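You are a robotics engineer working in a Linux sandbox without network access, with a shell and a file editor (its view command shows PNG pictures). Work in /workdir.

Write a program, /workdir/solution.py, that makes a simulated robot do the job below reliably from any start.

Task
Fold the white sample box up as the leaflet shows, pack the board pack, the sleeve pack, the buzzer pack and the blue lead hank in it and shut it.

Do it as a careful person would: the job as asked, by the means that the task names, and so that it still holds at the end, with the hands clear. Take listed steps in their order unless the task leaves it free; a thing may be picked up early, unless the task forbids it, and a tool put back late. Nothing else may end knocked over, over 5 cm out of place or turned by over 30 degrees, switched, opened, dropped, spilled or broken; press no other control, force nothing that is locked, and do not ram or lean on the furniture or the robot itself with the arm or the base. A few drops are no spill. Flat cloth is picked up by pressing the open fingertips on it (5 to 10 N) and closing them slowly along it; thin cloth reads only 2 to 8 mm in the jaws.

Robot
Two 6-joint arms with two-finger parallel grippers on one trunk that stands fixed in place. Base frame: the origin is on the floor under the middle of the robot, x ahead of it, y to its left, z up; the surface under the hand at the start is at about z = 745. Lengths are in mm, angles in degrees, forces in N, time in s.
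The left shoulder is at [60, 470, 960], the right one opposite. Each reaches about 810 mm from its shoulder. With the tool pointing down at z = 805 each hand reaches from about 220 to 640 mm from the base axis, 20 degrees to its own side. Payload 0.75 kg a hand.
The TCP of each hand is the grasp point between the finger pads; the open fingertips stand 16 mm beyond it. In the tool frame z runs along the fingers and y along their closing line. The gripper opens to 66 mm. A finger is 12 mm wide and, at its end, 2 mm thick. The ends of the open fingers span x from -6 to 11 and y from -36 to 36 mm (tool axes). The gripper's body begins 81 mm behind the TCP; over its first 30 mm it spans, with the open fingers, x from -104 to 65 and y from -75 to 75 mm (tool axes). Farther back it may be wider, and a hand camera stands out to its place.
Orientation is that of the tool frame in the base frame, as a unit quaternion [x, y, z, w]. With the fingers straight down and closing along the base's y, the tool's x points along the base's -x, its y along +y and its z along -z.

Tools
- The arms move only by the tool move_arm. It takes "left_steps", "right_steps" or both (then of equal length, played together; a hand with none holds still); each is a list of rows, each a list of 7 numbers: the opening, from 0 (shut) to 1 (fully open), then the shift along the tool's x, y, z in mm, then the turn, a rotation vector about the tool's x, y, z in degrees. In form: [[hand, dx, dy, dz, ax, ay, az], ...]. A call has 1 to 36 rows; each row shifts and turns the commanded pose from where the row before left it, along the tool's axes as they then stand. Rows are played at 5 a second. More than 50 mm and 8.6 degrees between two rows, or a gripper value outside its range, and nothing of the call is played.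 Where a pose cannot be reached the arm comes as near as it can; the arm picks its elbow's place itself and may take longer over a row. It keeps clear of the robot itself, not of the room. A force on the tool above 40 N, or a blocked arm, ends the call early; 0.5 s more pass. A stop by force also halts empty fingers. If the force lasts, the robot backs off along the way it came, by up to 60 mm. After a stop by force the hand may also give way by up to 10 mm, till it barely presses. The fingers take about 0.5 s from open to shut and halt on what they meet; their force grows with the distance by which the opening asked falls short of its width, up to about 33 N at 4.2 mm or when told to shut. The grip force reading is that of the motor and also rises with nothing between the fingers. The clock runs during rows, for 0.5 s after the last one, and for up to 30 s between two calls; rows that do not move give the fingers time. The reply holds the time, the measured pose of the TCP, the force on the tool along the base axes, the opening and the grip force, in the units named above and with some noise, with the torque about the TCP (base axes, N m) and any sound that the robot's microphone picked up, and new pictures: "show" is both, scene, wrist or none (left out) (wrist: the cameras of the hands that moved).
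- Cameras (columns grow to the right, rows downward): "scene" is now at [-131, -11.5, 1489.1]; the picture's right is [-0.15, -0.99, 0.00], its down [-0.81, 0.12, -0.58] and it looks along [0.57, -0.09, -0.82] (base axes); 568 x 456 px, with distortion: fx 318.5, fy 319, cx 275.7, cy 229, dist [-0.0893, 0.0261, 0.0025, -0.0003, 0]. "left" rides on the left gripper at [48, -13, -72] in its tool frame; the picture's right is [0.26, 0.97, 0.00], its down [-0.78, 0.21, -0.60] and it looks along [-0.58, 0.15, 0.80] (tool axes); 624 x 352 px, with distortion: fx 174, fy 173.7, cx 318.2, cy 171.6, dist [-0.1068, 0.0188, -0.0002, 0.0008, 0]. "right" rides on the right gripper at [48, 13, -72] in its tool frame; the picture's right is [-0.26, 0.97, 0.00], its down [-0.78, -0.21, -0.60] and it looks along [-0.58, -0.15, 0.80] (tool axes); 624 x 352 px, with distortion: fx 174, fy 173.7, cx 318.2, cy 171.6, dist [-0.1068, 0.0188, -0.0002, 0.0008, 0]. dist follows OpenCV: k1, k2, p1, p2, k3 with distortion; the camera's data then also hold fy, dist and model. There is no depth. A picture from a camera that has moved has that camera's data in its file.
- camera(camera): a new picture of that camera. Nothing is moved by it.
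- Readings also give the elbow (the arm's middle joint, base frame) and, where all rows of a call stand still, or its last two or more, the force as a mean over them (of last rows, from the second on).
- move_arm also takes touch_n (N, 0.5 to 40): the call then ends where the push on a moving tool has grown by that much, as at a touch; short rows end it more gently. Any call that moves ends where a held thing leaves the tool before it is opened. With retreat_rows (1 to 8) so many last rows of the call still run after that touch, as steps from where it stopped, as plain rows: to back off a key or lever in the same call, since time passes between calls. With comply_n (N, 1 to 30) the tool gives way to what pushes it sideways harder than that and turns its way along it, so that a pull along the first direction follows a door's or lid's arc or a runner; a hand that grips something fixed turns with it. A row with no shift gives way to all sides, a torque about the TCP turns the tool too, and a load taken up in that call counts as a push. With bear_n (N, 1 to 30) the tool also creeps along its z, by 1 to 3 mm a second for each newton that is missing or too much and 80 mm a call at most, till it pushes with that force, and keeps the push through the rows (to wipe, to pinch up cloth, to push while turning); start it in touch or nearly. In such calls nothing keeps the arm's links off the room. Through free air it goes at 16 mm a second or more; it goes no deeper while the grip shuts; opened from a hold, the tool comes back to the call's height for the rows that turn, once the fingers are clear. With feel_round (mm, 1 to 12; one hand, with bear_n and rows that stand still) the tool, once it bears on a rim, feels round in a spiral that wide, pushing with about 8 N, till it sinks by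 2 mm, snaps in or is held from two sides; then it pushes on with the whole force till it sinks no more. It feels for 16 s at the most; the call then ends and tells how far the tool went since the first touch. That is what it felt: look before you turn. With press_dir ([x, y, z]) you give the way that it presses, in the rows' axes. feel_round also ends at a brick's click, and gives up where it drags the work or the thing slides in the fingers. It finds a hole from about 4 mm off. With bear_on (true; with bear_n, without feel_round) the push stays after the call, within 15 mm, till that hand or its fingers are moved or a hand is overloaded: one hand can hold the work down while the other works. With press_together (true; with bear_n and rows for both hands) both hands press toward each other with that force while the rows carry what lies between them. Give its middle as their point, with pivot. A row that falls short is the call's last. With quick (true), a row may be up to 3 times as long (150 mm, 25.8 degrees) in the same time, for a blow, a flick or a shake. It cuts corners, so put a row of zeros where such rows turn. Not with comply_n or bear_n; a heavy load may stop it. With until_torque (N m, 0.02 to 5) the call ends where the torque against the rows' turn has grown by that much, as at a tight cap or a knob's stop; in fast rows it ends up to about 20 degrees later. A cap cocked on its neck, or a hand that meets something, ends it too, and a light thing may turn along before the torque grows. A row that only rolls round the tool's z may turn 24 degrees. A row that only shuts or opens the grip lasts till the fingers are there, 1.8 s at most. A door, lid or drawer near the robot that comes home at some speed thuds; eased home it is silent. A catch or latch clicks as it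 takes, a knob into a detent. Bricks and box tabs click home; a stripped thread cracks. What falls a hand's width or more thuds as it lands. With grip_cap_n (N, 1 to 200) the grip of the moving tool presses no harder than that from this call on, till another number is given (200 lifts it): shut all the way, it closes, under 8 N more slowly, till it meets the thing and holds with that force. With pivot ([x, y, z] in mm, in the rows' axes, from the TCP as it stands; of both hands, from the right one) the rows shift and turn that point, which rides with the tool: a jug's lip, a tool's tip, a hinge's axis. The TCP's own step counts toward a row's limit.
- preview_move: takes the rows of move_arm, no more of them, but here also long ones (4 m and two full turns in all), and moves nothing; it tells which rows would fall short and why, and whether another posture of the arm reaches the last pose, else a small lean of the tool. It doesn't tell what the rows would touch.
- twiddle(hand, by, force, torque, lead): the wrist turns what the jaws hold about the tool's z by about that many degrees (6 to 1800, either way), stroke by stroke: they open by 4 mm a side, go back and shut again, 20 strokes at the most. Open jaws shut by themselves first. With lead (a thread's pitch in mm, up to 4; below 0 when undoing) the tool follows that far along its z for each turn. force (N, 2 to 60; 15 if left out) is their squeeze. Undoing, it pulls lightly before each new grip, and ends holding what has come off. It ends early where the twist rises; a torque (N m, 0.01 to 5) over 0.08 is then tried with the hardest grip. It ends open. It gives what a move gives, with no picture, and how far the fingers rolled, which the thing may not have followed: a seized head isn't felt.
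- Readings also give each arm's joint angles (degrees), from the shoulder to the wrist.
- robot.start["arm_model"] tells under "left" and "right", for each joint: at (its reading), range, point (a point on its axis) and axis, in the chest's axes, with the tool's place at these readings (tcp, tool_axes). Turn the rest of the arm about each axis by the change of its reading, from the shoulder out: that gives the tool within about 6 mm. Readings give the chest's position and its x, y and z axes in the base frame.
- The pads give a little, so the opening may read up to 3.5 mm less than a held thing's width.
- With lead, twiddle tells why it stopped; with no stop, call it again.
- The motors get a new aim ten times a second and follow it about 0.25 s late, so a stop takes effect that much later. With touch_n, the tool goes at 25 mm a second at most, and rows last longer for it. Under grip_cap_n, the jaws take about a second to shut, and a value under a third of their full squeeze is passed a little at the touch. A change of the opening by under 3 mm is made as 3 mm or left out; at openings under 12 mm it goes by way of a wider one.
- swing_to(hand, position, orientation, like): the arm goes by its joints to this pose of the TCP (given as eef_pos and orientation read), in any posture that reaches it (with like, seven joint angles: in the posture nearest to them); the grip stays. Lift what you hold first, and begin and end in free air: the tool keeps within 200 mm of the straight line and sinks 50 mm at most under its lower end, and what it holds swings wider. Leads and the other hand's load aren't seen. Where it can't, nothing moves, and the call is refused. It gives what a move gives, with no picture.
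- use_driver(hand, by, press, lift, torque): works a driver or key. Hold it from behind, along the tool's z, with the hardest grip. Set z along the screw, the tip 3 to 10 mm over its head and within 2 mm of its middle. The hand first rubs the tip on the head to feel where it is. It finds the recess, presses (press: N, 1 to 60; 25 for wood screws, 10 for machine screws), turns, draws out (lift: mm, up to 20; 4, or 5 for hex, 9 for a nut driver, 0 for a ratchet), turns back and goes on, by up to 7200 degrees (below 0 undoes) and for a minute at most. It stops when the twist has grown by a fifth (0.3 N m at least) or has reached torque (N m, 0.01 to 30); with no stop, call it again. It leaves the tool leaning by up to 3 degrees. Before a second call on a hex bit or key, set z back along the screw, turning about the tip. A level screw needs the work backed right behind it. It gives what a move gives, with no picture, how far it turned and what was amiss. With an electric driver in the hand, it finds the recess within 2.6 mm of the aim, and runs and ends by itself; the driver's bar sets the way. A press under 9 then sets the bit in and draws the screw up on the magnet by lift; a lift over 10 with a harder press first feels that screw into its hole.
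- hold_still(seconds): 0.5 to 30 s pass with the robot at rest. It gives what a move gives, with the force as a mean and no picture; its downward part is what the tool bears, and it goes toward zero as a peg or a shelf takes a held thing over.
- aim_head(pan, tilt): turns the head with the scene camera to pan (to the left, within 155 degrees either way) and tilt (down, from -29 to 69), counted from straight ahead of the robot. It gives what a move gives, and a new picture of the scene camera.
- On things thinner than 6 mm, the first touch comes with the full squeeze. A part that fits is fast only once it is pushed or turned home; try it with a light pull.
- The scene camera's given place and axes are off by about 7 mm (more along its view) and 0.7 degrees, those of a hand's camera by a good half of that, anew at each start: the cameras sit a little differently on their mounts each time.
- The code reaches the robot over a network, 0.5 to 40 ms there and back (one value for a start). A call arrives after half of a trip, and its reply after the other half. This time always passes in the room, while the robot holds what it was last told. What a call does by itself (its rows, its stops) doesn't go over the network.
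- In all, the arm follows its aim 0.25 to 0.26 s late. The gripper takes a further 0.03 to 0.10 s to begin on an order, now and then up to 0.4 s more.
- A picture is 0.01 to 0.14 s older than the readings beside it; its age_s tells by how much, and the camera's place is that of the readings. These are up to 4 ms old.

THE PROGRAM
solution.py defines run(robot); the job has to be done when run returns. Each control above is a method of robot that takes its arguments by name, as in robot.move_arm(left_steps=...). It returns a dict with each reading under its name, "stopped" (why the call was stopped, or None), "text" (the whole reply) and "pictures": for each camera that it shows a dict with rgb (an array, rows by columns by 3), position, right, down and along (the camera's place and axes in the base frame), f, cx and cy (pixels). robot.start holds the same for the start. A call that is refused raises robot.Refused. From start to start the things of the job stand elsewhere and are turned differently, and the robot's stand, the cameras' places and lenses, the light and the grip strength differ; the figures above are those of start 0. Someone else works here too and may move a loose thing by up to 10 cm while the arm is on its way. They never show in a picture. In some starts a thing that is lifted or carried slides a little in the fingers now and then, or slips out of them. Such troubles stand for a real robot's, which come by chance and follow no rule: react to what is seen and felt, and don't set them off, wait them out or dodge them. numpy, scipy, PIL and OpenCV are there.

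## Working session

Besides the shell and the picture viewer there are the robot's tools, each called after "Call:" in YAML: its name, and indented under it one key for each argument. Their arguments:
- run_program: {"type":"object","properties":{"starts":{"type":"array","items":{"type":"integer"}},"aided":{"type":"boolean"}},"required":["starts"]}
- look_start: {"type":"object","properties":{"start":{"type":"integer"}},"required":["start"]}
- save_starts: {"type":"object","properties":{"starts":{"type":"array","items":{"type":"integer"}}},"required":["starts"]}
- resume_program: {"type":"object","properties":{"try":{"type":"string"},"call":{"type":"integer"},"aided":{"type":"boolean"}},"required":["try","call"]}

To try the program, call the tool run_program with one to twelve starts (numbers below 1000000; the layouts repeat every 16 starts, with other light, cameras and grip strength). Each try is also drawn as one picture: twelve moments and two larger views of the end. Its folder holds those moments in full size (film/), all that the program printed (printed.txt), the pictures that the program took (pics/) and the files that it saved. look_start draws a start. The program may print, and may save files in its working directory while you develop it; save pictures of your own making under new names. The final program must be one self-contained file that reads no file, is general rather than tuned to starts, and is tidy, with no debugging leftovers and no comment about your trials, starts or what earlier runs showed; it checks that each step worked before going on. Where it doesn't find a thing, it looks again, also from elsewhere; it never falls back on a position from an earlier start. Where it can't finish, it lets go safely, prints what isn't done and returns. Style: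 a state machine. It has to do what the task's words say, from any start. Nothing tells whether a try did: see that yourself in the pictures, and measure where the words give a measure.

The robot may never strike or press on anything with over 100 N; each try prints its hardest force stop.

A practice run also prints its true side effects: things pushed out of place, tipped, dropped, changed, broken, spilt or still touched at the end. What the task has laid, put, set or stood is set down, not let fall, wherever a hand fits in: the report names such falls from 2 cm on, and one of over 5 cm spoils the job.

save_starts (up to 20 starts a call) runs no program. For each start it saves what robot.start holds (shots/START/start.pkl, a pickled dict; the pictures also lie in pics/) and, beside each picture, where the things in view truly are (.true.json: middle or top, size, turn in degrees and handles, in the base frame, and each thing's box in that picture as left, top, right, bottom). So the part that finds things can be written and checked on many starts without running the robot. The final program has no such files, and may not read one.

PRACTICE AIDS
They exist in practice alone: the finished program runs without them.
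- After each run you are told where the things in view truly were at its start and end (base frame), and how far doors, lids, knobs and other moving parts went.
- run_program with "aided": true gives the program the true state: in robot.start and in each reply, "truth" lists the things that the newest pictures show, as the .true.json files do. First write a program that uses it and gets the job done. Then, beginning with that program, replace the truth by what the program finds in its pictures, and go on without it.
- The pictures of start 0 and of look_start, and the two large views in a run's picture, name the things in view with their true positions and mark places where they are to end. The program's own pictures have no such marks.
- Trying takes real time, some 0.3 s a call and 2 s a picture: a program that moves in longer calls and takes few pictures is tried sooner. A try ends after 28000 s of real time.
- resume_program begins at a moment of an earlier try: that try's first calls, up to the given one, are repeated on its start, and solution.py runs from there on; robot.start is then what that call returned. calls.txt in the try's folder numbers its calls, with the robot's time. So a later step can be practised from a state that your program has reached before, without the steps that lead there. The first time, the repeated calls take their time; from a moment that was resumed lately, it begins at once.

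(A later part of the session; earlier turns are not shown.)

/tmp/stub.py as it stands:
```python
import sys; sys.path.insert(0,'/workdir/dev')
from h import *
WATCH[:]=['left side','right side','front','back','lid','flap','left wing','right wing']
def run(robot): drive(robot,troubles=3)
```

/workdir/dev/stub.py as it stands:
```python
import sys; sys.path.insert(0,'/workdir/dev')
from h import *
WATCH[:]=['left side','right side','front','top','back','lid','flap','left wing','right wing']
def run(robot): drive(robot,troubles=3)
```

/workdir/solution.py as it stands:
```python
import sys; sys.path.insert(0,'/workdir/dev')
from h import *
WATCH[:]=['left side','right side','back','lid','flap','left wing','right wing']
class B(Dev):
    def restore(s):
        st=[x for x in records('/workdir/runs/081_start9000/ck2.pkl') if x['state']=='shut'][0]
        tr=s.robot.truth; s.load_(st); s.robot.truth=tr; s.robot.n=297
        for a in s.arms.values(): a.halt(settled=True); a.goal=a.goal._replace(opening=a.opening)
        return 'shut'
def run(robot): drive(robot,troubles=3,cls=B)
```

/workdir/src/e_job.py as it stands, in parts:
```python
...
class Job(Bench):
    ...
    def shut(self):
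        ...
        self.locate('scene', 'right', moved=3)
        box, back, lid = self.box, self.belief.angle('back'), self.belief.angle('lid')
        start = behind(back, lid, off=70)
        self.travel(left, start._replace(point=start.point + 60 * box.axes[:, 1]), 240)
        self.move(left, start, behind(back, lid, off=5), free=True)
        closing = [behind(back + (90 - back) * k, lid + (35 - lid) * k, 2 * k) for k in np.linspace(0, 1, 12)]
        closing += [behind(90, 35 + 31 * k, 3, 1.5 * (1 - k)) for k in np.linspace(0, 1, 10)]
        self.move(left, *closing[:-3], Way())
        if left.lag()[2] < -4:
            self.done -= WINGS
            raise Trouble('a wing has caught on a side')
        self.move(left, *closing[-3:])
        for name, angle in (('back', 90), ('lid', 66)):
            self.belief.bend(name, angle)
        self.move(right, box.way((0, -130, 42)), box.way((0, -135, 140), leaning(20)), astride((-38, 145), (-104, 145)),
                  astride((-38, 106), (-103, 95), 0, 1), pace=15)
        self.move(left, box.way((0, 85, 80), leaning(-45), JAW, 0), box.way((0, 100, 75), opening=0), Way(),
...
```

```bash
cd /workdir && sed 's/rbe=[0-9/]* //; s/lbe=[0-9/]* //; s/ls?*=[0-9/]* //' runs/088*/log.txt | cut -c1-170 | head -120
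```

```text
[298] bring:1334 SEE scene (205, 3) [378.8 -15.5  -0.4] err [ 0.2 -2.7 -0. ] bw=29/31 flap=53/54 rs=90/91 rw=87/86 lbe=87/85
[299] shut:1732 r [  -3.2 -114.7   68.6] lag [3.2 4.7 6.4] o 0.0 F 15 rs=91 bw=31 flap=54 lw=88 rw?=86
[300] shut:1732 SEE right (73, 2) [373.  -17.5  -0.2] err [-5.6 -4.7  0.1] bw=29/31 flap=53/54 rs=90/91 rw=87/86 lw=87/88
[301] shut:1733 r [  0.2 -83.7  37.9] lag [-0.2  1.7  0.1] o 0.0 F 12 rs=91 bw=31 lid=26 flap?=54 lw=88 rw?=86
[302] shut:1734 SEE scene (195, 3) [377.6 -16.2  -0.4] err [-1.  -3.4 -0.1] bw=28/31 lid=29/26 flap=53/54 rs=89/91 rw=87/86 lw=87/88
[303] shut:1737 l [  1.4 287.8  72.9] lag [-1.4  0.9 -4.2] o 65.7 F 10 rs=91 bw?=31 lid=26 flap=54 lw=88 rw=86
[304] shut:1738 l [  0.2 171.3  36.5] lag [-0.2 -0.   1.7] o 65.7 F 12 rs?=91 bw=31 lid=26 flap=54 lw=88 rw=86
[305] shut:1741 l [ 7.2 62.3 65.5] lag [-7.2 -3.5 -7.2] o 66.1 F 28 rs?=91 bw=89 lid=42 flap=54 lw=88 rw=83
TROUBLE in shut call 305: a wing has caught on a side [1744]
[306] step:1795 peek [377.6 -16.2  -0.4] err [-8.8  7.8  1.4] bw=28/89 lid=29/42 flap=53/54 rs=89/91 rw=87/83 lw=87/88
[307] step:1795 peek [377.6 -16.2  -0.4] err [-8.8  7.8  1.4] bw=28/89 lid=29/42 flap=53/54 rs=89/91 rw=87/83 lw=87/88
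[308] step:1795 peek [377.6 -16.2  -0.4] err [-8.8  7.8  1.4] bw=28/89 lid=29/42 flap=53/54 rs=89/91 rw=87/83 lw=87/88
[309] let_go:1782 r [  4.8 -96.3  30. ] lag [-9. 13.  8.] o 18.2 F 16 rs?=91 bw=91 lid=41 flap?=54 lw=88 rw=80
[310] let_go:1782 l [ 9.7 61.9 65.9] lag [-9.7 -3.1 -7.6] o 65.4 F 16 rs?=91 bw=91 lid=40 flap?=54 lw=88 rw=80
[311] let_go:1785 l [ 1.6 96.1 89.5] lag [-1.6  0.3  1.8] o 65.7 F 15 rs?=91 bw=74 lid=38 flap=54 lw=88 rw=80
[312] park:831 l [-89.9 444.9 213.9] lag [-0.9  0.7  1.3] o 65.7 F 7 rs=89 bw=44 lid=29 flap?=54 lw=88 rw?=80
[313] let_go:1785 r [  -3.7 -118.8   73. ] lag [-0.5  0.1  0.3] o 20.1 F 16 rs=89 bw=43 lid?=29 flap?=54 lw=88 rw=80
[314] park:831 r [ -83.8 -415.4  214.1] lag [-0.7  1.   1. ] o 65.7 F 8 rs?=89 bw=43 lid=28 flap=54 lw=88 rw=80
[315] step:1798 SEE scene (185, 2) [378.  -18.8  -1.2] err [ 0.3 -3.8 -0.1] bw=39/43 lid=31/28 flap=53/54 rs=89/89 rw=86/80 lw=88/88
== shut: call 316 t=759
== wings: call 317 t=760
[318] hold_front:1313 r [  2.5 -75.8  83.3] lag [-2.5  0.1 -1.8] o 39.5 F 13 rs=89 bw=43 lid=28 flap?=54 lw=88 rw?=80
[319] hold_front:1313 SEE right (51, 2) [375.8 -19.   -0.8] err [-1.8 -3.8  0.3] bw=40/43 lid=31/28 flap=53/54 rs=89/89 rw=86/80 lw=88/88
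[320] hold_front:1314 r [ -0.2 -76.4  23.3] lag [ 0.2  0.7 -1.8] o 39.5 F 6 rs=89 bw=43 lid=28 flap?=54 lw=88 rw?=80
[321] hold_front:1315 r [  0.2 -76.3  22.4] lag [-0.2  0.6 -0.9] o 8.4 F 9 rs=89 bw=42 lid=27 flap?=54 lw=88 rw?=80
[322] carry:945 r [  6.8 -28.8  22.5] lag [ 0.2  2.5 -1. ] o 8.4 F 21 rs=89 bw=42 lid=27 flap?=54 lw=88 rw?=80
[323] see_flap:1617 SEE scene (177, 2) [390.2  27.2  -5.2] err [-0.4 -2.4 -0.1] bw=40/42 lid=29/27 flap=53/54 rs=89/89 rw=86/80 lw=88/88
[324] bend_flap:1600 l [ -1.6 132.9 244.9] lag [  1.6  -0.  -12.6] o 65.7 F 17 rs=89 bw?=42 lid=27 flap=54 lw=88 rw?=80
[325] bend_flap:1601 l [ -0.  160.8 187.2] lag [ 0.  -1.3  2.7] o 65.7 F 24 rs=89 bw?=42 lid=27 flap=54 lw=88 rw=80
[326] bend_flap:1603 l [ -0.3 161.6 187.2] lag [ 0.3 -2.1  2.8] o 1.9 F 11 rs=89 bw?=42 lid=30 flap=52 lw=88 rw=80
[327] bend_flap:1605 l [  0.2 189.8 178. ] lag [-0.2 -1.1  1.8] o 1.9 F 6 rs=89 bw?=42 lid=24 flap=-46 lw=88 rw=80
[328] bend_flap:1605 l [  0.1 176.4 188.4] lag [-0.1 -0.1  3.6] o 1.9 F 16 rs=89 bw?=42 lid=27 flap=2 lw=88 rw=80
[329] release:1330 l [ -0.8 194.  239.9] lag [ 0.8 -0.1  4.2] o 30.0 F 9 rs=89 bw=42 lid=28 flap=3 lw?=88 rw?=80
[330] bend_flap:1609 SEE scene (164, 2) [390.5  29.2  -5.3] err [-0.3 -2.8  0. ] bw=40/42 lid=29/28 flap=1/3 rs=89/89 rw=86/80 lw=88/88
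[331] carry:945 r [  4.2 -72.4  22.3] lag [-1.   1.5 -0.9] o 8.4 F 10 rs=89 bw=42 lid?=28 flap=3 lw?=88 rw=80
[332] fold_wing:1580 SEE scene (193, 2) [366.7  30.   17. ] err [-0.5 -2.   0.2] bw=41/42 lid=28/28 flap=2/3 rs=89/89 rw=81/80 lw=88/88
[333] fold_wing:1582 l [ 91.3 100.2 218.6] lag [ 0.1 -0.4  1.1] o 65.7 F 27 rs=89 bw?=42 lid=28 flap=3 lw?=88 rw=80
[334] tipped:1345 r [  0.1 -78.8  22.5] lag [-0.1  1.3 -0.6] o 8.4 F 21 rs=89 bw?=42 lid=28 flap=3 lw?=88 rw=80
[335] fold_wing:1584 l [ 88.7 111.5 167.4] lag [-1.2  0.   4. ] o 65.7 F 25 rs=89 bw?=42 lid=28 flap=3 lw?=88 rw=80
[336] fold_wing:1586 l [ 88.9 111.8 166.6] lag [-1.3 -0.2  4.7] o 1.9 F 24 rs=89 bw?=42 lid=28 flap=3 lw?=88 rw=81
[337] fold_wing:1587 l [ 49.5 138.2 161. ] lag [-2.1 -2.   3.3] o 2.7 F 16 rs=89 bw?=42 lid=25 flap=-38 lw=88 rw=157
[339] fold_wing:1589 l [ 77.8 110.3 167.9] lag [1.7 1.  3.5] o 1.9 F 19 rs=89 bw?=42 lid=34 flap=-7 lw?=88 rw=94
[340] release:1330 l [ 78.1  96.9 219.1] lag [-0.5  1.2  5.7] o 30.0 F 25 rs=89 bw?=42 lid=28 flap=-6 lw?=88 rw=94
[341] fold_wing:1591 SEE scene (170, 7) [371.6  28.   16.2] err [ 2.2 -3.2 -0.3] bw=40/42 lid=26/28 flap=-1/-6 rs=89/89 rw=93/94 lw=88/88
[342] carry:945 r [-11.7 -73.3  23.2] lag [-0.7  2.3 -1.4] o 8.4 F 14 rs=89 bw?=42 lid=28 flap=-6 lw=88 rw=94
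[343] fold_wing:1580 SEE scene (131, 2) [389.7  28.6  -5.4] err [ 1.8 -4.4 -1.3] bw=39/42 lid=27/28 flap=-2/-6 rs=89/89 rw=92/94 lw=89/88
[344] fold_wing:1582 l [-84.1  98.  217.9] lag [ 1.4 -0.5 10.1] o 66.1 F 13 rs=89 bw?=42 lid=28 flap=-6 lw=88 rw?=94
[345] tipped:1345 r [  0.1 -79.3  22.4] lag [-0.1  0.8 -0.5] o 8.4 F 21 rs=89 bw?=42 lid=28 flap=-6 lw=88 rw?=94
[346] fold_wing:1584 l [-83.1 110.1 179. ] lag [ 0.7 -0.5  0.4] o 66.1 F 7 rs=89 bw?=42 lid=28 flap=-6 lw=88 rw?=94
[347] fold_wing:1586 l [-83.2 110.9 176.2] lag [ 0.8 -1.3  3.2] o 1.9 F 7 rs=89 bw?=42 lid=28 flap=-6 lw=88 rw?=94
[348] fold_wing:1587 l [-47.2 134.  171.8] lag [-0.2  0.7  0.4] o 2.3 F 21 rs=89 bw?=42 lid=24 flap=-31 lw=158 rw=94
[350] fold_wing:1589 l [-78.9 108.9 179.4] lag [-0.6  0.8 -0. ] o 1.9 F 20 rs=89 bw?=42 lid=32 flap=6 lw=92 rw?=94
[351] release:1330 l [-77.6  96.  230.7] lag [0.1 0.4 2.1] o 30.0 F 20 rs=89 bw?=42 lid=28 flap=6 lw=92 rw?=94
[352] tipped:1351 r [  0.3 -76.7  22.5] lag [-0.3  1.  -1. ] o 8.4 F 21 rs=89 bw=36 lid?=28 flap=6 lw=92 rw?=94
[353] fold_wing:1591 SEE scene (156, 1) [392.2  28.8  -5.4] err [-0.  -0.6  0.8] bw=37/36 lid=27/28 flap=0/6 rs=89/89 rw=92/94 lw=89/92
== flap: call 354 t=860
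[355] carry:945 r [ -3.4 -76.3  22.6] lag [-1.7  1.  -1.1] o 8.4 F 19 rs=89 bw=36 lid?=28 flap=6 lw=92 rw?=94
[356] see_flap:1617 SEE scene (151, 3) [391.   29.2  -5.4] err [-0.  -1.2  0.3] bw=36/36 lid=28/28 flap=4/6 rs=89/89 rw=92/94 lw=91/92
[357] bend_flap:1600 l [  0.3 210.8 230.9] lag [-0.3  1.1 -1.7] o 65.7 F 8 rs=89 bw?=36 lid=28 flap=6 lw?=92 rw=94
[358] bend_flap:1601 l [  1.  192.7 184.2] lag [-1.   0.2 -1.2] o 65.7 F 7 rs=89 bw?=36 lid=28 flap=6 lw=92 rw=94
[359] bend_flap:1603 l [  0.6 192.3 181.4] lag [-0.6  0.6  1.5] o 1.9 F 8 rs=89 bw?=36 lid=29 flap=4 lw=92 rw=94
[360] bend_flap:1605 l [  0.6 218.2 126.1] lag [-0.6 -0.8  0.6] o 1.9 F 21 rs=89 bw=15 lid=29 flap=110 lw=92 rw=94
[361] bend_flap:1605 l [ -0.2 175.5 181.6] lag [0.2 0.3 0.4] o 1.9 F 23 rs=89 bw?=15 lid=31 flap=55 lw=92 rw=94
[362] release:1330 l [  0.2 149.6 228. ] lag [-0.2 -0.3  2.1] o 30.0 F 22 rs=89 bw?=15 lid=28 flap=54 lw=92 rw=94
[363] bend_flap:1609 SEE scene (175, 3) [389.   29.7  -4.7] err [ 1.1 -1.2  0.8] bw=33/15 lid=29/28 flap=53/54 rs=89/89 rw=92/94 lw=91/92
== seat: call 364 t=879
[365] bring:1334 SEE scene (163, 4) [388.8  29.8  -4.6] err [ 1.2 -1.1  0.7] bw=31/15 lid=30/28 flap=53/54 rs=89/89 rw=93/94 lw=91/92
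[366] carry:945 r [  -4.4 -115.9   22.3] lag [ 0.2 -0.5 -0.8] o 8.4 F 21 rs=89 bw?=15 lid=28 flap=54 lw?=92 rw=94
[367] bring:1338 SEE scene (189, 4) [378.9  -8.6  -1. ] err [ 0.1 -1.1  0.5] bw=33/15 lid=27/28 flap=53/54 rs=89/89 rw=94/94 lw=91/92
[368] release:1330 r [-14.  -78.1  74.1] lag [1.  0.6 1.3] o 30.4 F 9 rs=89 bw?=15 lid=28 flap=54 lw=92 rw=94
[369] park:831 l [-96.3 436.5 215.1] lag [-0.5  0.4  0. ] o 65.7 F 7 rs=89 bw=32 lid=28 flap?=54 lw=92 rw?=94
[370] seat:1640 r [ -1.9 -26.4  80.6] lag [ 1.9  1.4 -0.6] o 44.5 F 25 rs=89 bw=32 lid=28 flap?=54 lw=92 rw?=94
[371] seat:1640 SEE right (73, 8) [378.3  -9.6  -1. ] err [-0.3 -1.6  0.2] bw=33/32 lid=27/28 flap=53/54 rs=89/89 rw=94/94 lfe=86/90 lw=91/92
[372] seat:1642 r [ -0.6 -70.8  64.9] lag [0.6 0.8 1.1] o 14.4 F 24 rs=89 bw=32 lid=28 flap?=54 lw?=92 rw?=94
[373] seat:1644 r [ -0.3 -71.4  53.7] lag [0.3 1.4 0.3] o 14.4 F 20 rs=89 bw=32 lid=28 flap?=54 lw?=92 rw?=94
[375] seat:1647 r [  0.3 -71.1  64.3] lag [-0.3  1.1  1.7] o 14.4 F 9 rs=89 bw=32 lid=28 flap?=54 lw?=92 rw?=94
[376] seat:1644 r [  0.7 -71.2  53.7] lag [-0.7  1.2  0.3] o 14.4 F 21 rs=89 bw=32 lid=28 flap?=54 lw?=92 rw?=94
[378] seat:1647 r [  2.  -71.3  65.1] lag [-2.   1.3  0.9] o 14.4 F 9 rs=89 bw=32 lid?=28 flap?=54 lw?=92 rw=94
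[379] seat:1650 r [  2.5 -70.4  88.1] lag [-2.5  0.4  1.9] o 14.4 F 8 rs=89 bw=32 lid?=28 flap?=54 lw?=92 rw=94
== fill: call 380 t=906
[381] bring:1334 SEE scene (194, 8) [378.3 -10.5  -1.1] err [ 0.1 -1.5  0.3] bw=34/32 lid=24/28 flap=53/54 rs=89/89 rw=93/94 lfe=86/90 lw=91/92
[382] park:831 l [-96.4 439.3 215.7] lag [-0.2 -0.6 -0.5] o 65.7 F 5 rs=89 bw=32 lid?=28 flap?=54 lw?=92 rw=94
== shut: call 383 t=909
[384] bring:1334 SEE scene (194, 6) [378.3 -10.5  -1. ] err [ 0.1 -1.5  0.3] bw=35/32 lid=24/28 flap=53/54 rs=89/89 rw=93/94 lfe=86/90 lw=92/92
[385] shut:1732 r [   1.  -110.3   73.5] lag [-1.   0.3  1.5] o 0.0 F 14 rs=89 bw=32 lid?=28 flap=54 lw?=92 rw?=94
[386] shut:1732 SEE right (78, 1) [373.3 -13.9  -1. ] err [-4.9 -4.9  0.4] bw=35/32 lid=24/28 flap=53/54 rs=89/89 rw=93/94 lfe=85/90 lw=92/92
[387] shut:1733 r [ -0.7 -82.5  39.5] lag [ 0.7  0.5 -1.5] o 0.0 F 14 rs=89 bw=32 lid=28 flap?=54 lw=92 rw?=94
[388] shut:1734 SEE scene (202, 7) [377.  -11.4  -1.1] err [-1.2 -2.4  0.2] bw=35/32 lid=23/28 flap=53/54 rs=89/89 rw=93/94 lfe=85/90 lw=92/92
[389] shut:1737 l [ -1.5 285.4  73.7] lag [ 1.5 -0.5 -0.1] o 65.7 F 11 rs=89 bw?=32 lid=28 flap=54 lw=92 rw=94
[390] shut:1738 l [ -0.1 167.1  41.8] lag [0.1 0.4 1.3] o 65.7 F 13 rs?=89 bw=32 lid=28 flap=54 lw=92 rw=94
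[391] shut:1741 l [-4.1 57.6 53.7] lag [4.1 1.2 4.6] o 66.1 F 11 rs?=89 bw=90 lid=62 flap=54 lw=92 rw=94
[392] shut:1745 l [-0.9 55.1 51.2] lag [0.9 0.1 3.7] o 66.1 F 12 rs?=89 bw=90 lid=70 flap=54 lw=92 rw=94
[393] shut:1748 r [  1.2 -71.  101.6] lag [-1.2  0.5 -1.1] o 65.7 F 18 rs?=89 bw=90 lid=70 flap=54 lw=92 rw=94
[394] shut:1750 l [-0.2 77.8 44.4] lag [ 0.2 -0.8  1.6] o 0.0 F 14 rs?=89 bw=88 lid=66 flap=54 lw=92 rw=94
[395] shut:1752 r [ -0.3 -44.8  95.8] lag [ 0.3 -0.2 -2.3] o 41.8 F 15 rs?=89 bw=87 lid=68 flap=111 lw=92 rw=94
[396] shut:1755 r [ -1.9 -47.5  73.3] lag [ 1.9 -2.5 -1.8] o 41.8 F 7 rs?=89 bw=87 lid=77 flap=112 lw=92 rw=94
[397] shut:1756 r [ -0.3 -65.7  57.2] lag [ 0.3  0.7 -0.2] o 46.4 F 20 rs?=89 bw=88 lid=92 flap=88 lw=92 rw=94
[399] shut:1759 l [  1.1 139.3  68.1] lag [-1.1  0.7  1.9] o 0.0 F 14 rs?=89 bw=88 lid=93 flap=86 lw=92 rw=94
[400] shut:1760 r [  0.1 -99.5 119.3] lag [-0.1 -0.5  0.7] o 46.4 F 22 rs?=89 bw=88 lid=93 flap=86 lw=92 rw=94
== inspect: call 401 t=972
[402] park:831 l [-94.1 439.2 215.7] lag [-1.7  0.4 -0.5] o 65.7 F 13 rs?=89 bw=88 lid?=93 flap=86 lw?=92 rw?=94
[402] park:831 r [ -76.7 -419.4  214.8] lag [-1.9 -0.9  0.4] o 66.1 F 14 rs?=89 bw=88 lid?=93 flap=86 lw?=92 rw?=94
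[404] inspect:1768 SEE scene (149, 2) [376.9 -19.6  -1.4] err [-2.1 -3.6  0.1] bw=85/88 lid=95/93 flap=88/86 rs=89/89 rw=93/94 lfe=85/90 lw=92/92
== finished: call 405 t=990
```

```bash
cd /workdir && sed -i 's/if left.lag()\[2\] < -4:/if left.lag()[2] < -2:/' src/e_job.py && cp dev/stub.py solution.py && cat dev/fin.py | head -30
```

```text
import sys; sys.path.insert(0,'/workdir/dev')
from h import *
for d in sorted(sum((glob.glob(f'/workdir/runs/{r}*') for r in sys.argv[1:]),[])):
    st=list(records(d+'/ck2.pkl'))[-1]; T=st['truth']; L=open(d+'/log.txt').read()
    print(os.path.basename(d),st['state'],' '.join(f"{TN[k]}={T[k]['now']:.0f}" for k in CREASES if k in T),'| clicks',L.count('click'),'thud',L.count('thud'),'other',{l.split(None,2)[2] for l in L.splitlines() if 'HEARD' in l and 'click' not in l})
```

Call:
run_program:
  starts: [201,203,206,211,212,215]
  aided: true

```text
start 201: the program ran to its end; ended at 893 s after 362 calls; force stops 0; side effects: none; picture: runs/089_start201/film.png
truly, at the start (base frame, mm): white sample box middle [397.0, 111.0, 746.0], turned 10.0 degrees; board pack middle [413.0, -224.0, 755.0], turned -66.0 degrees; white sample box inside top [397.0, 112.0, 748.0], turned 10.0 degrees; sleeve pack middle [294.0, -170.0, 754.0], turned -55.0 degrees; buzzer pack middle [607.0, -235.0, 754.0], turned 80.0 degrees; blue lead hank middle [438.0, -137.0, 755.0], turned 149.0 degrees; white sample box left side middle [287.0, 90.0, 746.0], turned to -0.0 degrees (shut 90.0, open 0.0); white sample box front wall middle [416.0, 8.0, 746.0], turned to -0.0 degrees (shut 90.0, open 0.0); white sample box left front ear middle [306.0, -13.0, 746.0], turned to -0.0 degrees (shut 90.0, open 0.0);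 white sample box wall top middle [421.0, -21.0, 746.0], turned to -0.0 degrees (shut 90.0, open 0.0); white sample box inner wall middle [426.0, -49.0, 746.0], turned to -0.0 degrees (shut 90.0, open 0.0); white sample box back wall middle [378.0, 214.0, 746.0], turned to -0.0 degrees (shut 90.0, open 0.0); white sample box left back ear middle [268.0, 193.0, 746.0], turned to 0.0 degrees (shut 90.0, open 0.0); white sample box right side middle [507.0, 131.0, 746.0], turned to -0.0 degrees (shut 90.0, open 0.0); white sample box right front ear middle [526.0, 28.0, 746.0], turned to -0.0 degrees (shut 90.0, open 0.0); white sample box right back ear middle [488.0, 234.0, 746.0], turned to 0.0 degrees (shut 90.0, open 0.0)
truly, at the end (base frame, mm): white sample box middle [378.0, -20.0, 746.0], turned 0.0 degrees; board pack middle [410.0, 7.0, 758.0], turned -2.0 degrees; white sample box inside top [378.0, -19.0, 748.0], turned 0.0 degrees; sleeve pack middle [339.0, 9.0, 757.0], turned 0.0 degrees; blue lead hank middle [348.0, -47.0, 758.0], turned -179.0 degrees; white sample box wall top middle [377.0, -96.0, 797.0], turned to 90.7 degrees (shut 90.0, open 0.0); white sample box left front ear middle [320.0, -96.0, 772.0], turned to 89.6 degrees (shut 90.0, open 0.0); white sample box front wall middle [377.0, -100.0, 772.0], turned to 89.4 degrees (shut 90.0, open 0.0); white sample box inner wall middle [377.0, -93.0, 772.0], turned to 88.5 degrees (shut 90.0, open 0.0); white sample box left back ear middle [321.0, 56.0, 772.0], turned to 89.4 degrees (shut 90.0, open 0.0); white sample box back wall middle [379.0, 60.0, 772.0], turned to 87.7 degrees (shut 90.0, open 0.0); white sample box right back ear middle [437.0, 55.0, 772.0], turned to 89.5 degrees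 (shut 90.0, open 0.0)
truly, parts that move: white sample box left side turns from 90 (shut) to 0 (open) degrees: -0 at the start, -0 to 154.7 on the way, 89.6 at the end; white sample box front wall turns from 90 (shut) to 0 (open) degrees: -0 at the start, -3.6 to 90 on the way, 89.4 at the end; white sample box left front ear turns from 90 (shut) to 0 (open) degrees: -0 at the start, -52.9 to 142 on the way, 89.6 at the end; white sample box wall top turns from 90 (shut) to 0 (open) degrees: -0 at the start, -0.2 to 90.8 on the way, 90.7 at the end; white sample box inner wall turns from 90 (shut) to 0 (open) degrees: -0 at the start, -0 to 111 on the way, 88.5 at the end; white sample box back wall turns from 90 (shut) to 0 (open) degrees: -0 at the start, -1.1 to 90.5 on the way, 87.7 at the end; white sample box left back ear turns from 90 (shut) to 0 (open) degrees: 0 at the start, -53.3 to 145.7 on the way, 89.4 at the end; white sample box right side turns from 90 (shut) to 0 (open) degrees: -0 at the start, -0 to 154 on the way, 90.2 at the end
ended at finished t 893 calls 362 real 609

start 203: the program ran to its end; ended at 1048 s after 476 calls; force stops 0; side effects: none; picture: runs/089_start203/film.png
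truly, at the start (base frame, mm): white sample box middle [311.0, 161.0, 746.0], turned -6.0 degrees; board pack middle [300.0, -140.0, 755.0], turned -152.0 degrees; white sample box inside top [311.0, 163.0, 748.0], turned -6.0 degrees; sleeve pack middle [296.0, -253.0, 754.0], turned -88.0 degrees; buzzer pack middle [500.0, -18.0, 754.0], turned 178.0 degrees; blue lead hank middle [473.0, -139.0, 755.0], turned -177.0 degrees; white sample box front wall middle [300.0, 57.0, 746.0], turned to -0.0 degrees (shut 90.0, open 0.0); white sample box right side middle [422.0, 149.0, 746.0], turned to -0.0 degrees (shut 90.0, open 0.0); white sample box wall top middle [297.0, 28.0, 746.0], turned to -0.0 degrees (shut 90.0, open 0.0); white sample box right front ear middle [411.0, 45.0, 746.0], turned to -0.0 degrees (shut 90.0, open 0.0); white sample box back wall middle [322.0, 265.0, 746.0], turned to -0.0 degrees (shut 90.0, open 0.0); white sample box left side middle [199.0, 173.0, 746.0], turned to -0.0 degrees (shut 90.0, open 0.0); white sample box inner wall middle [294.0, 0.0, 746.0], turned to -0.0 degrees (shut 90.0, open 0.0); white sample box left front ear middle [188.0, 68.0, 746.0], turned to -0.0 degrees (shut 90.0, open 0.0); white sample box right back ear middle [433.0, 253.0, 746.0], turned to 0.0 degrees (shut 90.0, open 0.0); white sample box left back ear middle [211.0, 277.0, 746.0], turned to 0.0 degrees (shut 90.0, open 0.0)
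truly, at the end (base frame, mm): white sample box middle [371.0, -20.0, 746.0], turned -1.0 degrees; board pack middle [406.0, 9.0, 758.0], turned 178.0 degrees; white sample box inside top [372.0, -18.0, 748.0], turned -1.0 degrees; sleeve pack middle [296.0, -253.0, 754.0], turned -88.0 degrees; buzzer pack middle [455.0, -315.0, 754.0], turned 179.0 degrees; blue lead hank middle [397.0, -240.0, 755.0], turned 179.0 degrees; white sample box lid flap middle [375.0, 164.0, 922.0], turned to 55.4 degrees (shut 90.0, open 0.0); white sample box left lid wing middle [293.0, 125.0, 850.0], turned to 91.0 degrees (shut 90.0, open 0.0); white sample box lid middle [375.0, 139.0, 838.0], turned to 29.9 degrees (shut 90.0, open 0.0); white sample box right lid wing middle [456.0, 121.0, 850.0], turned to 92.9 degrees (shut 90.0, open 0.0); white sample box wall top middle [370.0, -96.0, 798.0], turned to 87.9 degrees (shut 90.0, open 0.0); white sample box front wall middle [370.0, -99.0, 772.0], turned to 89.4 degrees (shut 90.0, open 0.0); white sample box inner wall middle [370.0, -92.0, 773.0], turned to 91.3 degrees (shut 90.0, open 0.0); white sample box back wall middle [374.0, 81.0, 760.0], turned to 31.4 degrees (shut 90.0, open 0.0); white sample box left back ear middle [315.0, 59.0, 772.0], turned to 86.0 degrees (shut 90.0, open 0.0); white sample box right back ear middle [431.0, 56.0, 772.0], turned to 87.5 degrees (shut 90.0, open 0.0)
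truly, parts that move: white sample box front wall turns from 90 (shut) to 0 (open) degrees: -0 at the start, -4.4 to 90.1 on the way, 89.4 at the end; white sample box right side turns from 90 (shut) to 0 (open) degrees: -0 at the start, -0 to 149.8 on the way, 89.8 at the end; white sample box wall top turns from 90 (shut) to 0 (open) degrees: -0 at the start, -0.2 to 87.9 on the way, 87.9 at the end; white sample box right front ear turns from 90 (shut) to 0 (open) degrees: -0 at the start, -41.4 to 148 on the way, 89.6 at the end; white sample box back wall turns from 90 (shut) to 0 (open) degrees: -0 at the start, -0.7 to 31.6 on the way, 31.4 at the end; white sample box left side turns from 90 (shut) to 0 (open) degrees: -0 at the start, -0 to 153.1 on the way, 89.7 at the end; white sample box inner wall turns from 90 (shut) to 0 (open) degrees: -0 at the start, -0.1 to 113.1 on the way, 91.3 at the end; white sample box left front ear turns from 90 (shut) to 0 (open) degrees: -0 at the start, -53.4 to 140.7 on the way, 89.6 at the end
TROUBLE in fill call 330: the sleeve pack cannot be picked up [1712, 1671, 1054]
TROUBLE in fill call 375: the sleeve pack cannot be picked up [1712, 1671, 1054]
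TROUBLE in fill call 420: the sleeve pack cannot be picked up [1712, 1671, 1054]
TROUBLE in fill call 465: the sleeve pack cannot be picked up [1712, 1671, 1054]
ended at fill t 1048 calls 476 real 704

start 206: the program ran to its end; ended at 813 s after 322 calls; force stops 0; side effects: none; picture: runs/089_start206/film.png
truly, at the start (base frame, mm): white sample box middle [408.0, 213.0, 746.0], turned 19.0 degrees; board pack middle [346.0, -65.0, 755.0], turned 40.0 degrees; white sample box inside top [407.0, 214.0, 748.0], turned 19.0 degrees; sleeve pack middle [315.0, -219.0, 754.0], turned 60.0 degrees; buzzer pack middle [470.0, -30.0, 754.0], turned -132.0 degrees; blue lead hank middle [409.0, -230.0, 755.0], turned -105.0 degrees; white sample box left front ear middle [336.0, 77.0, 746.0], turned to -0.0 degrees (shut 90.0, open 0.0); white sample box left side middle [301.0, 176.0, 746.0], turned to -0.0 degrees (shut 90.0, open 0.0); white sample box front wall middle [441.0, 113.0, 746.0], turned to -0.0 degrees (shut 90.0, open 0.0); white sample box wall top middle [451.0, 86.0, 746.0], turned to -0.0 degrees (shut 90.0, open 0.0); white sample box inner wall middle [460.0, 59.0, 746.0], turned to -0.0 degrees (shut 90.0, open 0.0); white sample box left back ear middle [268.0, 275.0, 746.0], turned to 0.0 degrees (shut 90.0, open 0.0); white sample box back wall middle [374.0, 312.0, 746.0], turned to -0.0 degrees (shut 90.0, open 0.0); white sample box right front ear middle [548.0, 149.0, 746.0], turned to -0.0 degrees (shut 90.0, open 0.0); white sample box right side middle [514.0, 249.0, 746.0], turned to -0.0 degrees (shut 90.0, open 0.0); white sample box left lid wing middle [244.0, 376.0, 746.0], turned to 0.0 degrees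 (shut 90.0, open 0.0)
truly, at the end (base frame, mm): white sample box middle [375.0, -23.0, 746.0], turned -1.0 degrees; board pack middle [404.0, 9.0, 758.0], turned -1.0 degrees; white sample box inside top [375.0, -21.0, 748.0], turned -1.0 degrees; sleeve pack middle [339.0, 8.0, 757.0], turned 0.0 degrees; buzzer pack middle [410.0, -49.0, 757.0], turned 179.0 degrees; blue lead hank middle [342.0, -46.0, 758.0], turned 179.0 degrees; white sample box wall top middle [374.0, -99.0, 798.0], turned to 89.5 degrees (shut 90.0, open 0.0); white sample box left front ear middle [317.0, -98.0, 772.0], turned to 89.6 degrees (shut 90.0, open 0.0); white sample box front wall middle [374.0, -102.0, 772.0], turned to 89.4 degrees (shut 90.0, open 0.0); white sample box inner wall middle [374.0, -95.0, 772.0], turned to 89.7 degrees (shut 90.0, open 0.0); white sample box right front ear middle [431.0, -100.0, 772.0], turned to 89.6 degrees (shut 90.0, open 0.0); white sample box left back ear middle [318.0, 54.0, 772.0], turned to 89.5 degrees (shut 90.0, open 0.0); leaflet middle [670.0, 286.0, 878.0], turned -82.0 degrees; white sample box back wall middle [376.0, 57.0, 772.0], turned to 87.7 degrees (shut 90.0, open 0.0)
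truly, parts that move: white sample box left front ear turns from 90 (shut) to 0 (open) degrees: -0 at the start, -51.6 to 141.1 on the way, 89.6 at the end; white sample box left side turns from 90 (shut) to 0 (open) degrees: -0 at the start, -0 to 152.6 on the way, 89.2 at the end; white sample box front wall turns from 90 (shut) to 0 (open) degrees: -0 at the start, -2.2 to 90.4 on the way, 89.4 at the end; white sample box wall top turns from 90 (shut) to 0 (open) degrees: -0 at the start, -0.2 to 89.8 on the way, 89.5 at the end; white sample box inner wall turns from 90 (shut) to 0 (open) degrees: -0 at the start, -0 to 105.9 on the way, 89.7 at the end; white sample box left back ear turns from 90 (shut) to 0 (open) degrees: 0 at the start, -51.6 to 144.3 on the way, 89.5 at the end; white sample box back wall turns from 90 (shut) to 0 (open) degrees: -0 at the start, -1.2 to 90.5 on the way, 87.7 at the end; white sample box right front ear turns from 90 (shut) to 0 (open) degrees: -0 at the start, -50.7 to 148.7 on the way, 89.6 at the end
ended at finished t 813 calls 322 real 544

start 211: the program ran to its end; ended at 838 s after 338 calls; force stops 0; side effects: none; picture: runs/089_start211/film.png
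truly, at the start (base frame, mm): white sample box middle [496.0, 202.0, 746.0], turned -4.0 degrees; board pack middle [576.0, -38.0, 755.0], turned -151.0 degrees; white sample box inside top [496.0, 203.0, 748.0], turned -4.0 degrees; sleeve pack middle [391.0, -178.0, 754.0], turned 65.0 degrees; buzzer pack middle [554.0, -271.0, 754.0], turned 6.0 degrees; blue lead hank middle [474.0, -107.0, 755.0], turned 128.0 degrees; white sample box left front ear middle [377.0, 105.0, 746.0], turned to -0.0 degrees (shut 90.0, open 0.0); white sample box left side middle [384.0, 210.0, 746.0], turned to -0.0 degrees (shut 90.0, open 0.0); white sample box front wall middle [488.0, 97.0, 746.0], turned to -0.0 degrees (shut 90.0, open 0.0); white sample box wall top middle [486.0, 68.0, 746.0], turned to -0.0 degrees (shut 90.0, open 0.0); white sample box inner wall middle [484.0, 40.0, 746.0], turned to -0.0 degrees (shut 90.0, open 0.0); white sample box left back ear middle [392.0, 314.0, 746.0], turned to 0.0 degrees (shut 90.0, open 0.0); white sample box back wall middle [503.0, 306.0, 746.0], turned to -0.0 degrees (shut 90.0, open 0.0); white sample box right front ear middle [600.0, 89.0, 746.0], turned to -0.0 degrees (shut 90.0, open 0.0); white sample box right side middle [608.0, 194.0, 746.0], turned to -0.0 degrees (shut 90.0, open 0.0); white sample box left lid wing middle [409.0, 416.0, 746.0], turned to 0.0 degrees (shut 90.0, open 0.0)
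truly, at the end (base frame, mm): white sample box middle [404.0, -24.0, 746.0], turned -2.0 degrees; board pack middle [436.0, 4.0, 758.0], turned 178.0 degrees; white sample box inside top [404.0, -23.0, 748.0], turned -2.0 degrees; sleeve pack middle [365.0, 10.0, 757.0], turned -2.0 degrees; buzzer pack middle [440.0, -50.0, 757.0], turned -1.0 degrees; white sample box wall top middle [402.0, -100.0, 798.0], turned to 89.0 degrees (shut 90.0, open 0.0); white sample box left front ear middle [344.0, -98.0, 772.0], turned to 89.6 degrees (shut 90.0, open 0.0); white sample box front wall middle [401.0, -104.0, 772.0], turned to 89.4 degrees (shut 90.0, open 0.0); white sample box inner wall middle [402.0, -97.0, 772.0], turned to 90.2 degrees (shut 90.0, open 0.0); white sample box left back ear middle [349.0, 54.0, 772.0], turned to 89.4 degrees (shut 90.0, open 0.0); white sample box back wall middle [407.0, 56.0, 772.0], turned to 87.6 degrees (shut 90.0, open 0.0)
truly, parts that move: white sample box left front ear turns from 90 (shut) to 0 (open) degrees: -0 at the start, -61.2 to 142 on the way, 89.6 at the end; white sample box left side turns from 90 (shut) to 0 (open) degrees: -0 at the start, -0 to 155.5 on the way, 89.6 at the end; white sample box front wall turns from 90 (shut) to 0 (open) degrees: -0 at the start, -2.3 to 90.5 on the way, 89.4 at the end; white sample box wall top turns from 90 (shut) to 0 (open) degrees: -0 at the start, -0.2 to 89.4 on the way, 89 at the end; white sample box inner wall turns from 90 (shut) to 0 (open) degrees: -0 at the start, -0.1 to 109.8 on the way, 90.2 at the end; white sample box left back ear turns from 90 (shut) to 0 (open) degrees: 0 at the start, -61.2 to 144.4 on the way, 89.4 at the end; white sample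 box back wall turns from 90 (shut) to 0 (open) degrees: -0 at the start, -0.9 to 90.5 on the way, 87.6 at the end; white sample box right front ear turns from 90 (shut) to 0 (open) degrees: -0 at the start, -35.9 to 147.6 on the way, 89.6 at the end
ended at finished t 838 calls 338 real 573

start 212: the program ran to its end; ended at 870 s after 351 calls; force stops 0; side effects: none; picture: runs/089_start212/film.png
truly, at the start (base frame, mm): white sample box middle [375.0, 219.0, 746.0], turned 20.0 degrees; board pack middle [312.0, -40.0, 755.0], turned 61.0 degrees; white sample box inside top [375.0, 220.0, 748.0], turned 20.0 degrees; sleeve pack middle [549.0, -122.0, 754.0], turned 86.0 degrees; buzzer pack middle [477.0, -52.0, 754.0], turned -164.0 degrees; blue lead hank middle [338.0, -173.0, 755.0], turned -64.0 degrees; white sample box left front ear middle [307.0, 81.0, 746.0], turned to -0.0 degrees (shut 90.0, open 0.0); white sample box left side middle [270.0, 180.0, 746.0], turned to 0.0 degrees (shut 90.0, open 0.0); white sample box front wall middle [412.0, 121.0, 746.0], turned to -0.0 degrees (shut 90.0, open 0.0); white sample box wall top middle [422.0, 94.0, 746.0], turned to -0.0 degrees (shut 90.0, open 0.0); white sample box inner wall middle [432.0, 67.0, 746.0], turned to -0.0 degrees (shut 90.0, open 0.0); white sample box left back ear middle [234.0, 277.0, 746.0], turned to 0.0 degrees (shut 90.0, open 0.0); white sample box back wall middle [339.0, 317.0, 746.0], turned to -0.0 degrees (shut 90.0, open 0.0); white sample box right front ear middle [517.0, 160.0, 746.0], turned to -0.0 degrees (shut 90.0, open 0.0); white sample box right side middle [480.0, 258.0, 746.0], turned to -0.0 degrees (shut 90.0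, open 0.0); white sample box right back ear middle [444.0, 356.0, 746.0], turned to 0.0 degrees (shut 90.0, open 0.0)
truly, at the end (base frame, mm): white sample box middle [372.0, -22.0, 746.0], turned -2.0 degrees; board pack middle [405.0, 8.0, 758.0], turned -1.0 degrees; white sample box inside top [372.0, -21.0, 748.0], turned -2.0 degrees; sleeve pack middle [337.0, 11.0, 757.0], turned -1.0 degrees; buzzer pack middle [411.0, -49.0, 757.0], turned 179.0 degrees; blue lead hank middle [340.0, -46.0, 758.0], turned -2.0 degrees; white sample box wall top middle [370.0, -98.0, 798.0], turned to 88.6 degrees (shut 90.0, open 0.0); white sample box left front ear middle [313.0, -97.0, 772.0], turned to 89.6 degrees (shut 90.0, open 0.0); white sample box front wall middle [370.0, -102.0, 772.0], turned to 89.4 degrees (shut 90.0, open 0.0); white sample box inner wall middle [370.0, -95.0, 773.0], turned to 90.6 degrees (shut 90.0, open 0.0); white sample box left back ear middle [316.0, 55.0, 772.0], turned to 89.5 degrees (shut 90.0, open 0.0); white sample box back wall middle [374.0, 57.0, 772.0], turned to 89.1 degrees (shut 90.0, open 0.0); white sample box right back ear middle [432.0, 52.0, 772.0], turned to 89.6 degrees (shut 90.0, open 0.0)
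truly, parts that move: white sample box left front ear turns from 90 (shut) to 0 (open) degrees: -0 at the start, -56.2 to 142 on the way, 89.6 at the end; white sample box left side turns from 90 (shut) to 0 (open) degrees: 0 at the start, 0 to 153.9 on the way, 89.4 at the end; white sample box front wall turns from 90 (shut) to 0 (open) degrees: -0 at the start, -3.9 to 90.4 on the way, 89.4 at the end; white sample box wall top turns from 90 (shut) to 0 (open) degrees: -0 at the start, -0.2 to 90.6 on the way, 88.6 at the end; white sample box inner wall turns from 90 (shut) to 0 (open) degrees: -0 at the start, -0 to 110.6 on the way, 90.6 at the end; white sample box left back ear turns from 90 (shut) to 0 (open) degrees: 0 at the start, -56.2 to 144.5 on the way, 89.5 at the end; white sample box back wall turns from 90 (shut) to 0 (open) degrees: -0 at the start, -1.4 to 90.5 on the way, 89.1 at the end; white sample box right front ear turns from 90 (shut) to 0 (open) degrees: -0 at the start, -53 to 147.5 on the way, 89.6 at the end
ended at finished t 870 calls 351 real 598

start 215: the program ran to its end; ended at 874 s after 352 calls; force stops 1, the hardest at 40 N; side effects: none; picture: runs/089_start215/film.png
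truly, at the start (base frame, mm): white sample box middle [449.0, 90.0, 746.0], turned -29.0 degrees; board pack middle [576.0, -375.0, 755.0], turned 55.0 degrees; white sample box inside top [450.0, 92.0, 748.0], turned -29.0 degrees; sleeve pack middle [345.0, -306.0, 754.0], turned 106.0 degrees; buzzer pack middle [543.0, -116.0, 754.0], turned 150.0 degrees; blue lead hank middle [551.0, -270.0, 755.0], turned -45.0 degrees; white sample box left front ear middle [300.0, 54.0, 746.0], turned to -0.0 degrees (shut 90.0, open 0.0); white sample box left side middle [351.0, 145.0, 746.0], turned to -0.0 degrees (shut 90.0, open 0.0); white sample box front wall middle [398.0, -1.0, 746.0], turned to -0.0 degrees (shut 90.0, open 0.0); white sample box wall top middle [384.0, -26.0, 746.0], turned to -0.0 degrees (shut 90.0, open 0.0); white sample box inner wall middle [370.0, -51.0, 746.0], turned to -0.0 degrees (shut 90.0, open 0.0); white sample box left back ear middle [403.0, 236.0, 746.0], turned to 0.0 degrees (shut 90.0, open 0.0); white sample box right front ear middle [495.0, -56.0, 746.0], turned to -0.0 degrees (shut 90.0, open 0.0); white sample box back wall middle [501.0, 182.0, 746.0], turned to -0.0 degrees (shut 90.0, open 0.0); white sample box right side middle [547.0, 35.0, 746.0], turned to 0.0 degrees (shut 90.0, open 0.0); white sample box left lid wing middle [462.0, 321.0, 746.0], turned to 0.0 degrees (shut 90.0, open 0.0)
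truly, at the end (base frame, mm): white sample box middle [381.0, -26.0, 746.0], turned -2.0 degrees; board pack middle [412.0, 4.0, 758.0], turned -2.0 degrees; white sample box inside top [381.0, -25.0, 748.0], turned -2.0 degrees; sleeve pack middle [344.0, 7.0, 757.0], turned 177.0 degrees; buzzer pack middle [420.0, -53.0, 757.0], turned 180.0 degrees; blue lead hank middle [350.0, -49.0, 758.0], turned -2.0 degrees; white sample box wall top middle [378.0, -102.0, 798.0], turned to 88.2 degrees (shut 90.0, open 0.0); white sample box left front ear middle [321.0, -100.0, 772.0], turned to 89.6 degrees (shut 90.0, open 0.0); white sample box front wall middle [378.0, -106.0, 772.0], turned to 89.4 degrees (shut 90.0, open 0.0); white sample box inner wall middle [378.0, -99.0, 773.0], turned to 91.0 degrees (shut 90.0, open 0.0); white sample box right front ear middle [435.0, -104.0, 772.0], turned to 89.6 degrees (shut 90.0, open 0.0); white sample box left back ear middle [325.0, 52.0, 772.0], turned to 89.5 degrees (shut 90.0, open 0.0); white sample box back wall middle [383.0, 54.0, 772.0], turned to 87.7 degrees (shut 90.0, open 0.0)
truly, parts that move: white sample box left front ear turns from 90 (shut) to 0 (open) degrees: -0 at the start, -58 to 141.9 on the way, 89.6 at the end; white sample box left side turns from 90 (shut) to 0 (open) degrees: -0 at the start, -0 to 154.5 on the way, 90.1 at the end; white sample box front wall turns from 90 (shut) to 0 (open) degrees: -0 at the start, -2.5 to 90.3 on the way, 89.4 at the end; white sample box wall top turns from 90 (shut) to 0 (open) degrees: -0 at the start, -0.2 to 88.6 on the way, 88.2 at the end; white sample box inner wall turns from 90 (shut) to 0 (open) degrees: -0 at the start, -0.1 to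 110.6 on the way, 91 at the end; white sample box left back ear turns from 90 (shut) to 0 (open) degrees: 0 at the start, -57.9 to 144.1 on the way, 89.5 at the end; white sample box right front ear turns from 90 (shut) to 0 (open) degrees: -0 at the start, -46.5 to 147.7 on the way, 89.6 at the end; white sample box back wall turns from 90 (shut) to 0 (open) degrees: -0 at the start, -0.6 to 90.5 on the way, 87.7 at the end
TROUBLE in front call 161: a move ended early: stopped in row 9 (left hand): the force on the tool passed its limit at 40 N (the readings are from after the stop); the commanded pose is now the measured one [1452, 818]
ended at finished t 874 calls 352 real 617
```

```bash
cd /workdir && python3 dev/fin.py 089; grep -n "sleeve" runs/089_start203/log.txt | cut -c1-140 | head -24; sed -n '/== fill/,/TROUBLE/p' runs/089_start203/log.txt | sed 's/ ls?*=.*//' | cut -c1-130 | tail -32
```

```text
089_start201 finished fw=89 top=91 in=88 bw=88 lid=94 flap=86 rs=90 rbe=90 rfe=90 rw=92 ls=90 lbe=89 lfe=90 lw=92 | clicks 2 thud 0 other set()
089_start203 fill fw=89 top=88 in=91 bw=31 lid=30 flap=55 rs=90 rbe=88 rfe=90 rw=93 ls=90 lbe=86 lfe=90 lw=91 | clicks 2 thud 0 other set()
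089_start206 finished fw=89 top=90 in=90 bw=88 lid=95 flap=85 rs=90 rbe=90 rfe=90 rw=92 ls=89 lbe=90 lfe=90 lw=91 | clicks 2 thud 0 other set()
089_start211 finished fw=89 top=89 in=90 bw=88 lid=94 flap=86 rs=89 rbe=89 rfe=90 rw=93 ls=90 lbe=89 lfe=90 lw=92 | clicks 2 thud 0 other set()
089_start212 finished fw=89 top=89 in=91 bw=89 lid=93 flap=87 rs=90 rbe=90 rfe=90 rw=92 ls=89 lbe=90 lfe=90 lw=92 | clicks 2 thud 0 other set()
089_start215 finished fw=89 top=88 in=91 bw=88 lid=94 flap=86 rs=90 rbe=90 rfe=90 rw=93 ls=90 lbe=90 lfe=90 lw=92 | clicks 2 thud 0 other set()
26:    sleeve on_table 0.68 at [ 305. -251.] 98 err [9. 2.] 6 tilt 0 z 754.0
31:    sleeve on_table 0.66 at [ 305. -251.] 98 err [9. 2.] 6 tilt 0 z 754.0
72:    sleeve on_table 0.68 at [ 305. -251.] 98 err [9. 2.] 6 tilt 0 z 754.0
295:    sleeve on_table 0.13 NONE [ 301.5 -248.5] 94 err [5.5 4.5] 2 tilt 0 z 754.0
299:    sleeve on_table 0.71 at [ 305. -251.] 98 err [9. 2.] 6 tilt 0 z 754.0
301:    sleeve on_table 0.05 NONE [ 301.5 -250. ] 90 err [5.5 3. ] -2 tilt 0 z 754.0
305:    sleeve on_table 0.70 at [ 305. -251.] 98 err [9. 2.] 6 tilt 0 z 754.0
307:    sleeve on_table 0.13 NONE [ 301.5 -248.5] 94 err [5.5 4.5] 2 tilt 0 z 754.0
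311:    sleeve on_table 0.69 at [ 305. -251.] 98 err [9. 2.] 6 tilt 0 z 754.0
313:    sleeve on_table 0.06 NONE [ 301.5 -250. ] 90 err [5.5 3. ] -2 tilt 0 z 754.0
317:    sleeve on_table 0.69 at [ 305. -251.] 98 err [9. 2.] 6 tilt 0 z 754.0
319:    sleeve on_table 0.09 NONE [ 301.5 -248.5] 90 err [5.5 4.5] -2 tilt 0 z 754.0
323:    sleeve on_table 0.70 at [ 305. -251.] 98 err [9. 2.] 6 tilt 0 z 754.0
325:    sleeve on_table 0.09 NONE [ 301.5 -250. ] 90 err [5.5 3. ] -2 tilt 0 z 754.0
329:    sleeve on_table 0.69 at [ 305. -251.] 98 err [9. 2.] 6 tilt 0 z 754.0
331:    sleeve on_table 0.08 NONE [ 301.5 -250. ] 90 err [5.5 3. ] -2 tilt 0 z 754.0
335:    sleeve on_table 0.70 at [ 305. -251.] 98 err [9. 2.] 6 tilt 0 z 754.0
337:    sleeve on_table 0.08 NONE [ 301.5 -250. ] 90 err [5.5 3. ] -2 tilt 0 z 754.0
338:TROUBLE in fill call 330: the sleeve pack cannot be picked up [1712, 1671, 1054]
355:    sleeve on_table 0.69 at [ 305. -251.] 98 err [9. 2.] 6 tilt 0 z 754.0
357:    sleeve on_table 0.08 NONE [ 301.5 -248.5] 90 err [5.5 4.5] -2 tilt 0 z 754.0
361:    sleeve on_table 0.68 at [ 305. -251.] 98 err [9. 2.] 6 tilt 0 z 754.0
363:    sleeve on_table 0.09 NONE [ 301.5 -250. ] 90 err [5.5 3. ] -2 tilt 0 z 754.0
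367:    sleeve on_table 0.70 at [ 305. -251.] 90 err [9. 2.] -2 tilt 0 z 754.0
[446] park:831 r [ -79.5 -416.   213. ] lag [-0.7  1.   1.7] o 66.1 F 12
    buzzer on_table 0.22 at [ 465. -311.] 0 err [10.  4.] 1 tilt 0 z 754.0
    blue l on_table 0.49 at [ 402.5 -236. ] 172 err [5.5 4. ] -7 tilt 0 z 755.0
    sleeve on_table 0.70 at [ 305. -251.] 98 err [9. 2.] 6 tilt 0 z 754.0
[448] pick:1041 r [ -67.1 -233.9   86.8] lag [-0.1 -2.  -2.1] o 66.1 F 11
    sleeve on_table 0.05 NONE [ 301.5 -250. ] 90 err [5.5 3. ] -2 tilt 0 z 754.0
[450] park:831 r [ -78.6 -416.   214.3] lag [-1.5  1.   0.4] o 66.1 F 11
    buzzer on_table 0.24 at [ 465. -311.] 0 err [10.  4.] 1 tilt 0 z 754.0
    blue l on_table 0.49 at [ 402.5 -236. ] 172 err [5.5 4. ] -7 tilt 0 z 755.0
    sleeve on_table 0.69 at [ 305. -251.] 98 err [9. 2.] 6 tilt 0 z 754.0
[452] pick:1041 r [ -67.8 -235.1   84.7] lag [ 0.6 -0.8 -0. ] o 66.1 F 10
    sleeve on_table 0.08 NONE [ 301.5 -250. ] 90 err [5.5 3. ] -2 tilt 0 z 754.0
[454] park:831 r [ -79.3 -416.2  212.9] lag [-0.9  1.2  1.8] o 66.1 F 11
    buzzer on_table 0.21 at [ 465. -311.] 0 err [10.  4.] 1 tilt 0 z 754.0
    blue l on_table 0.49 at [ 402.5 -236. ] 172 err [5.5 4. ] -7 tilt 0 z 755.0
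    sleeve on_table 0.69 at [ 305. -251.] 98 err [9. 2.] 6 tilt 0 z 754.0
[456] pick:1041 r [ -67.9 -236.8   82.6] lag [0.8 1.  2.1] o 66.1 F 10
    sleeve on_table 0.07 NONE [ 301.5 -248.5] 94 err [5.5 4.5] 2 tilt 0 z 754.0
[458] park:831 r [ -80.3 -415.4  215.5] lag [ 0.2  0.4 -0.8] o 66.1 F 12
    buzzer on_table 0.18 NONE [ 465. -311.] 0 err [10.  4.] 1 tilt 0 z 754.0
    blue l on_table 0.49 at [ 402.5 -236. ] 0 err [5.5 4. ] 1 tilt 0 z 755.0
    sleeve on_table 0.70 at [ 305. -251.] 98 err [9. 2.] 6 tilt 0 z 754.0
[460] pick:1041 r [ -68.3 -234.    85.9] lag [ 1.1 -1.9 -1.2] o 66.1 F 10
    sleeve on_table 0.07 NONE [ 301.5 -250. ] 90 err [5.5 3. ] -2 tilt 0 z 754.0
[462] park:831 r [ -80.3 -414.4  213.7] lag [ 0.1 -0.6  1. ] o 66.1 F 12
    buzzer on_table 0.22 at [ 465. -311.] 0 err [10.  4.] 1 tilt 0 z 754.0
    blue l on_table 0.49 at [ 402.5 -236. ] 0 err [5.5 4. ] 1 tilt 0 z 755.0
    sleeve on_table 0.69 at [ 305. -251.] 98 err [9. 2.] 6 tilt 0 z 754.0
[464] pick:1041 r [ -67.1 -234.8   85.3] lag [-0.1 -1.  -0.6] o 66.1 F 10
    sleeve on_table 0.07 NONE [ 301.5 -250. ] 90 err [5.5 3. ] -2 tilt 0 z 754.0
TROUBLE in fill call 465: the sleeve pack cannot be picked up [1712, 1671, 1054]
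== fill: call 476 t=1048
```

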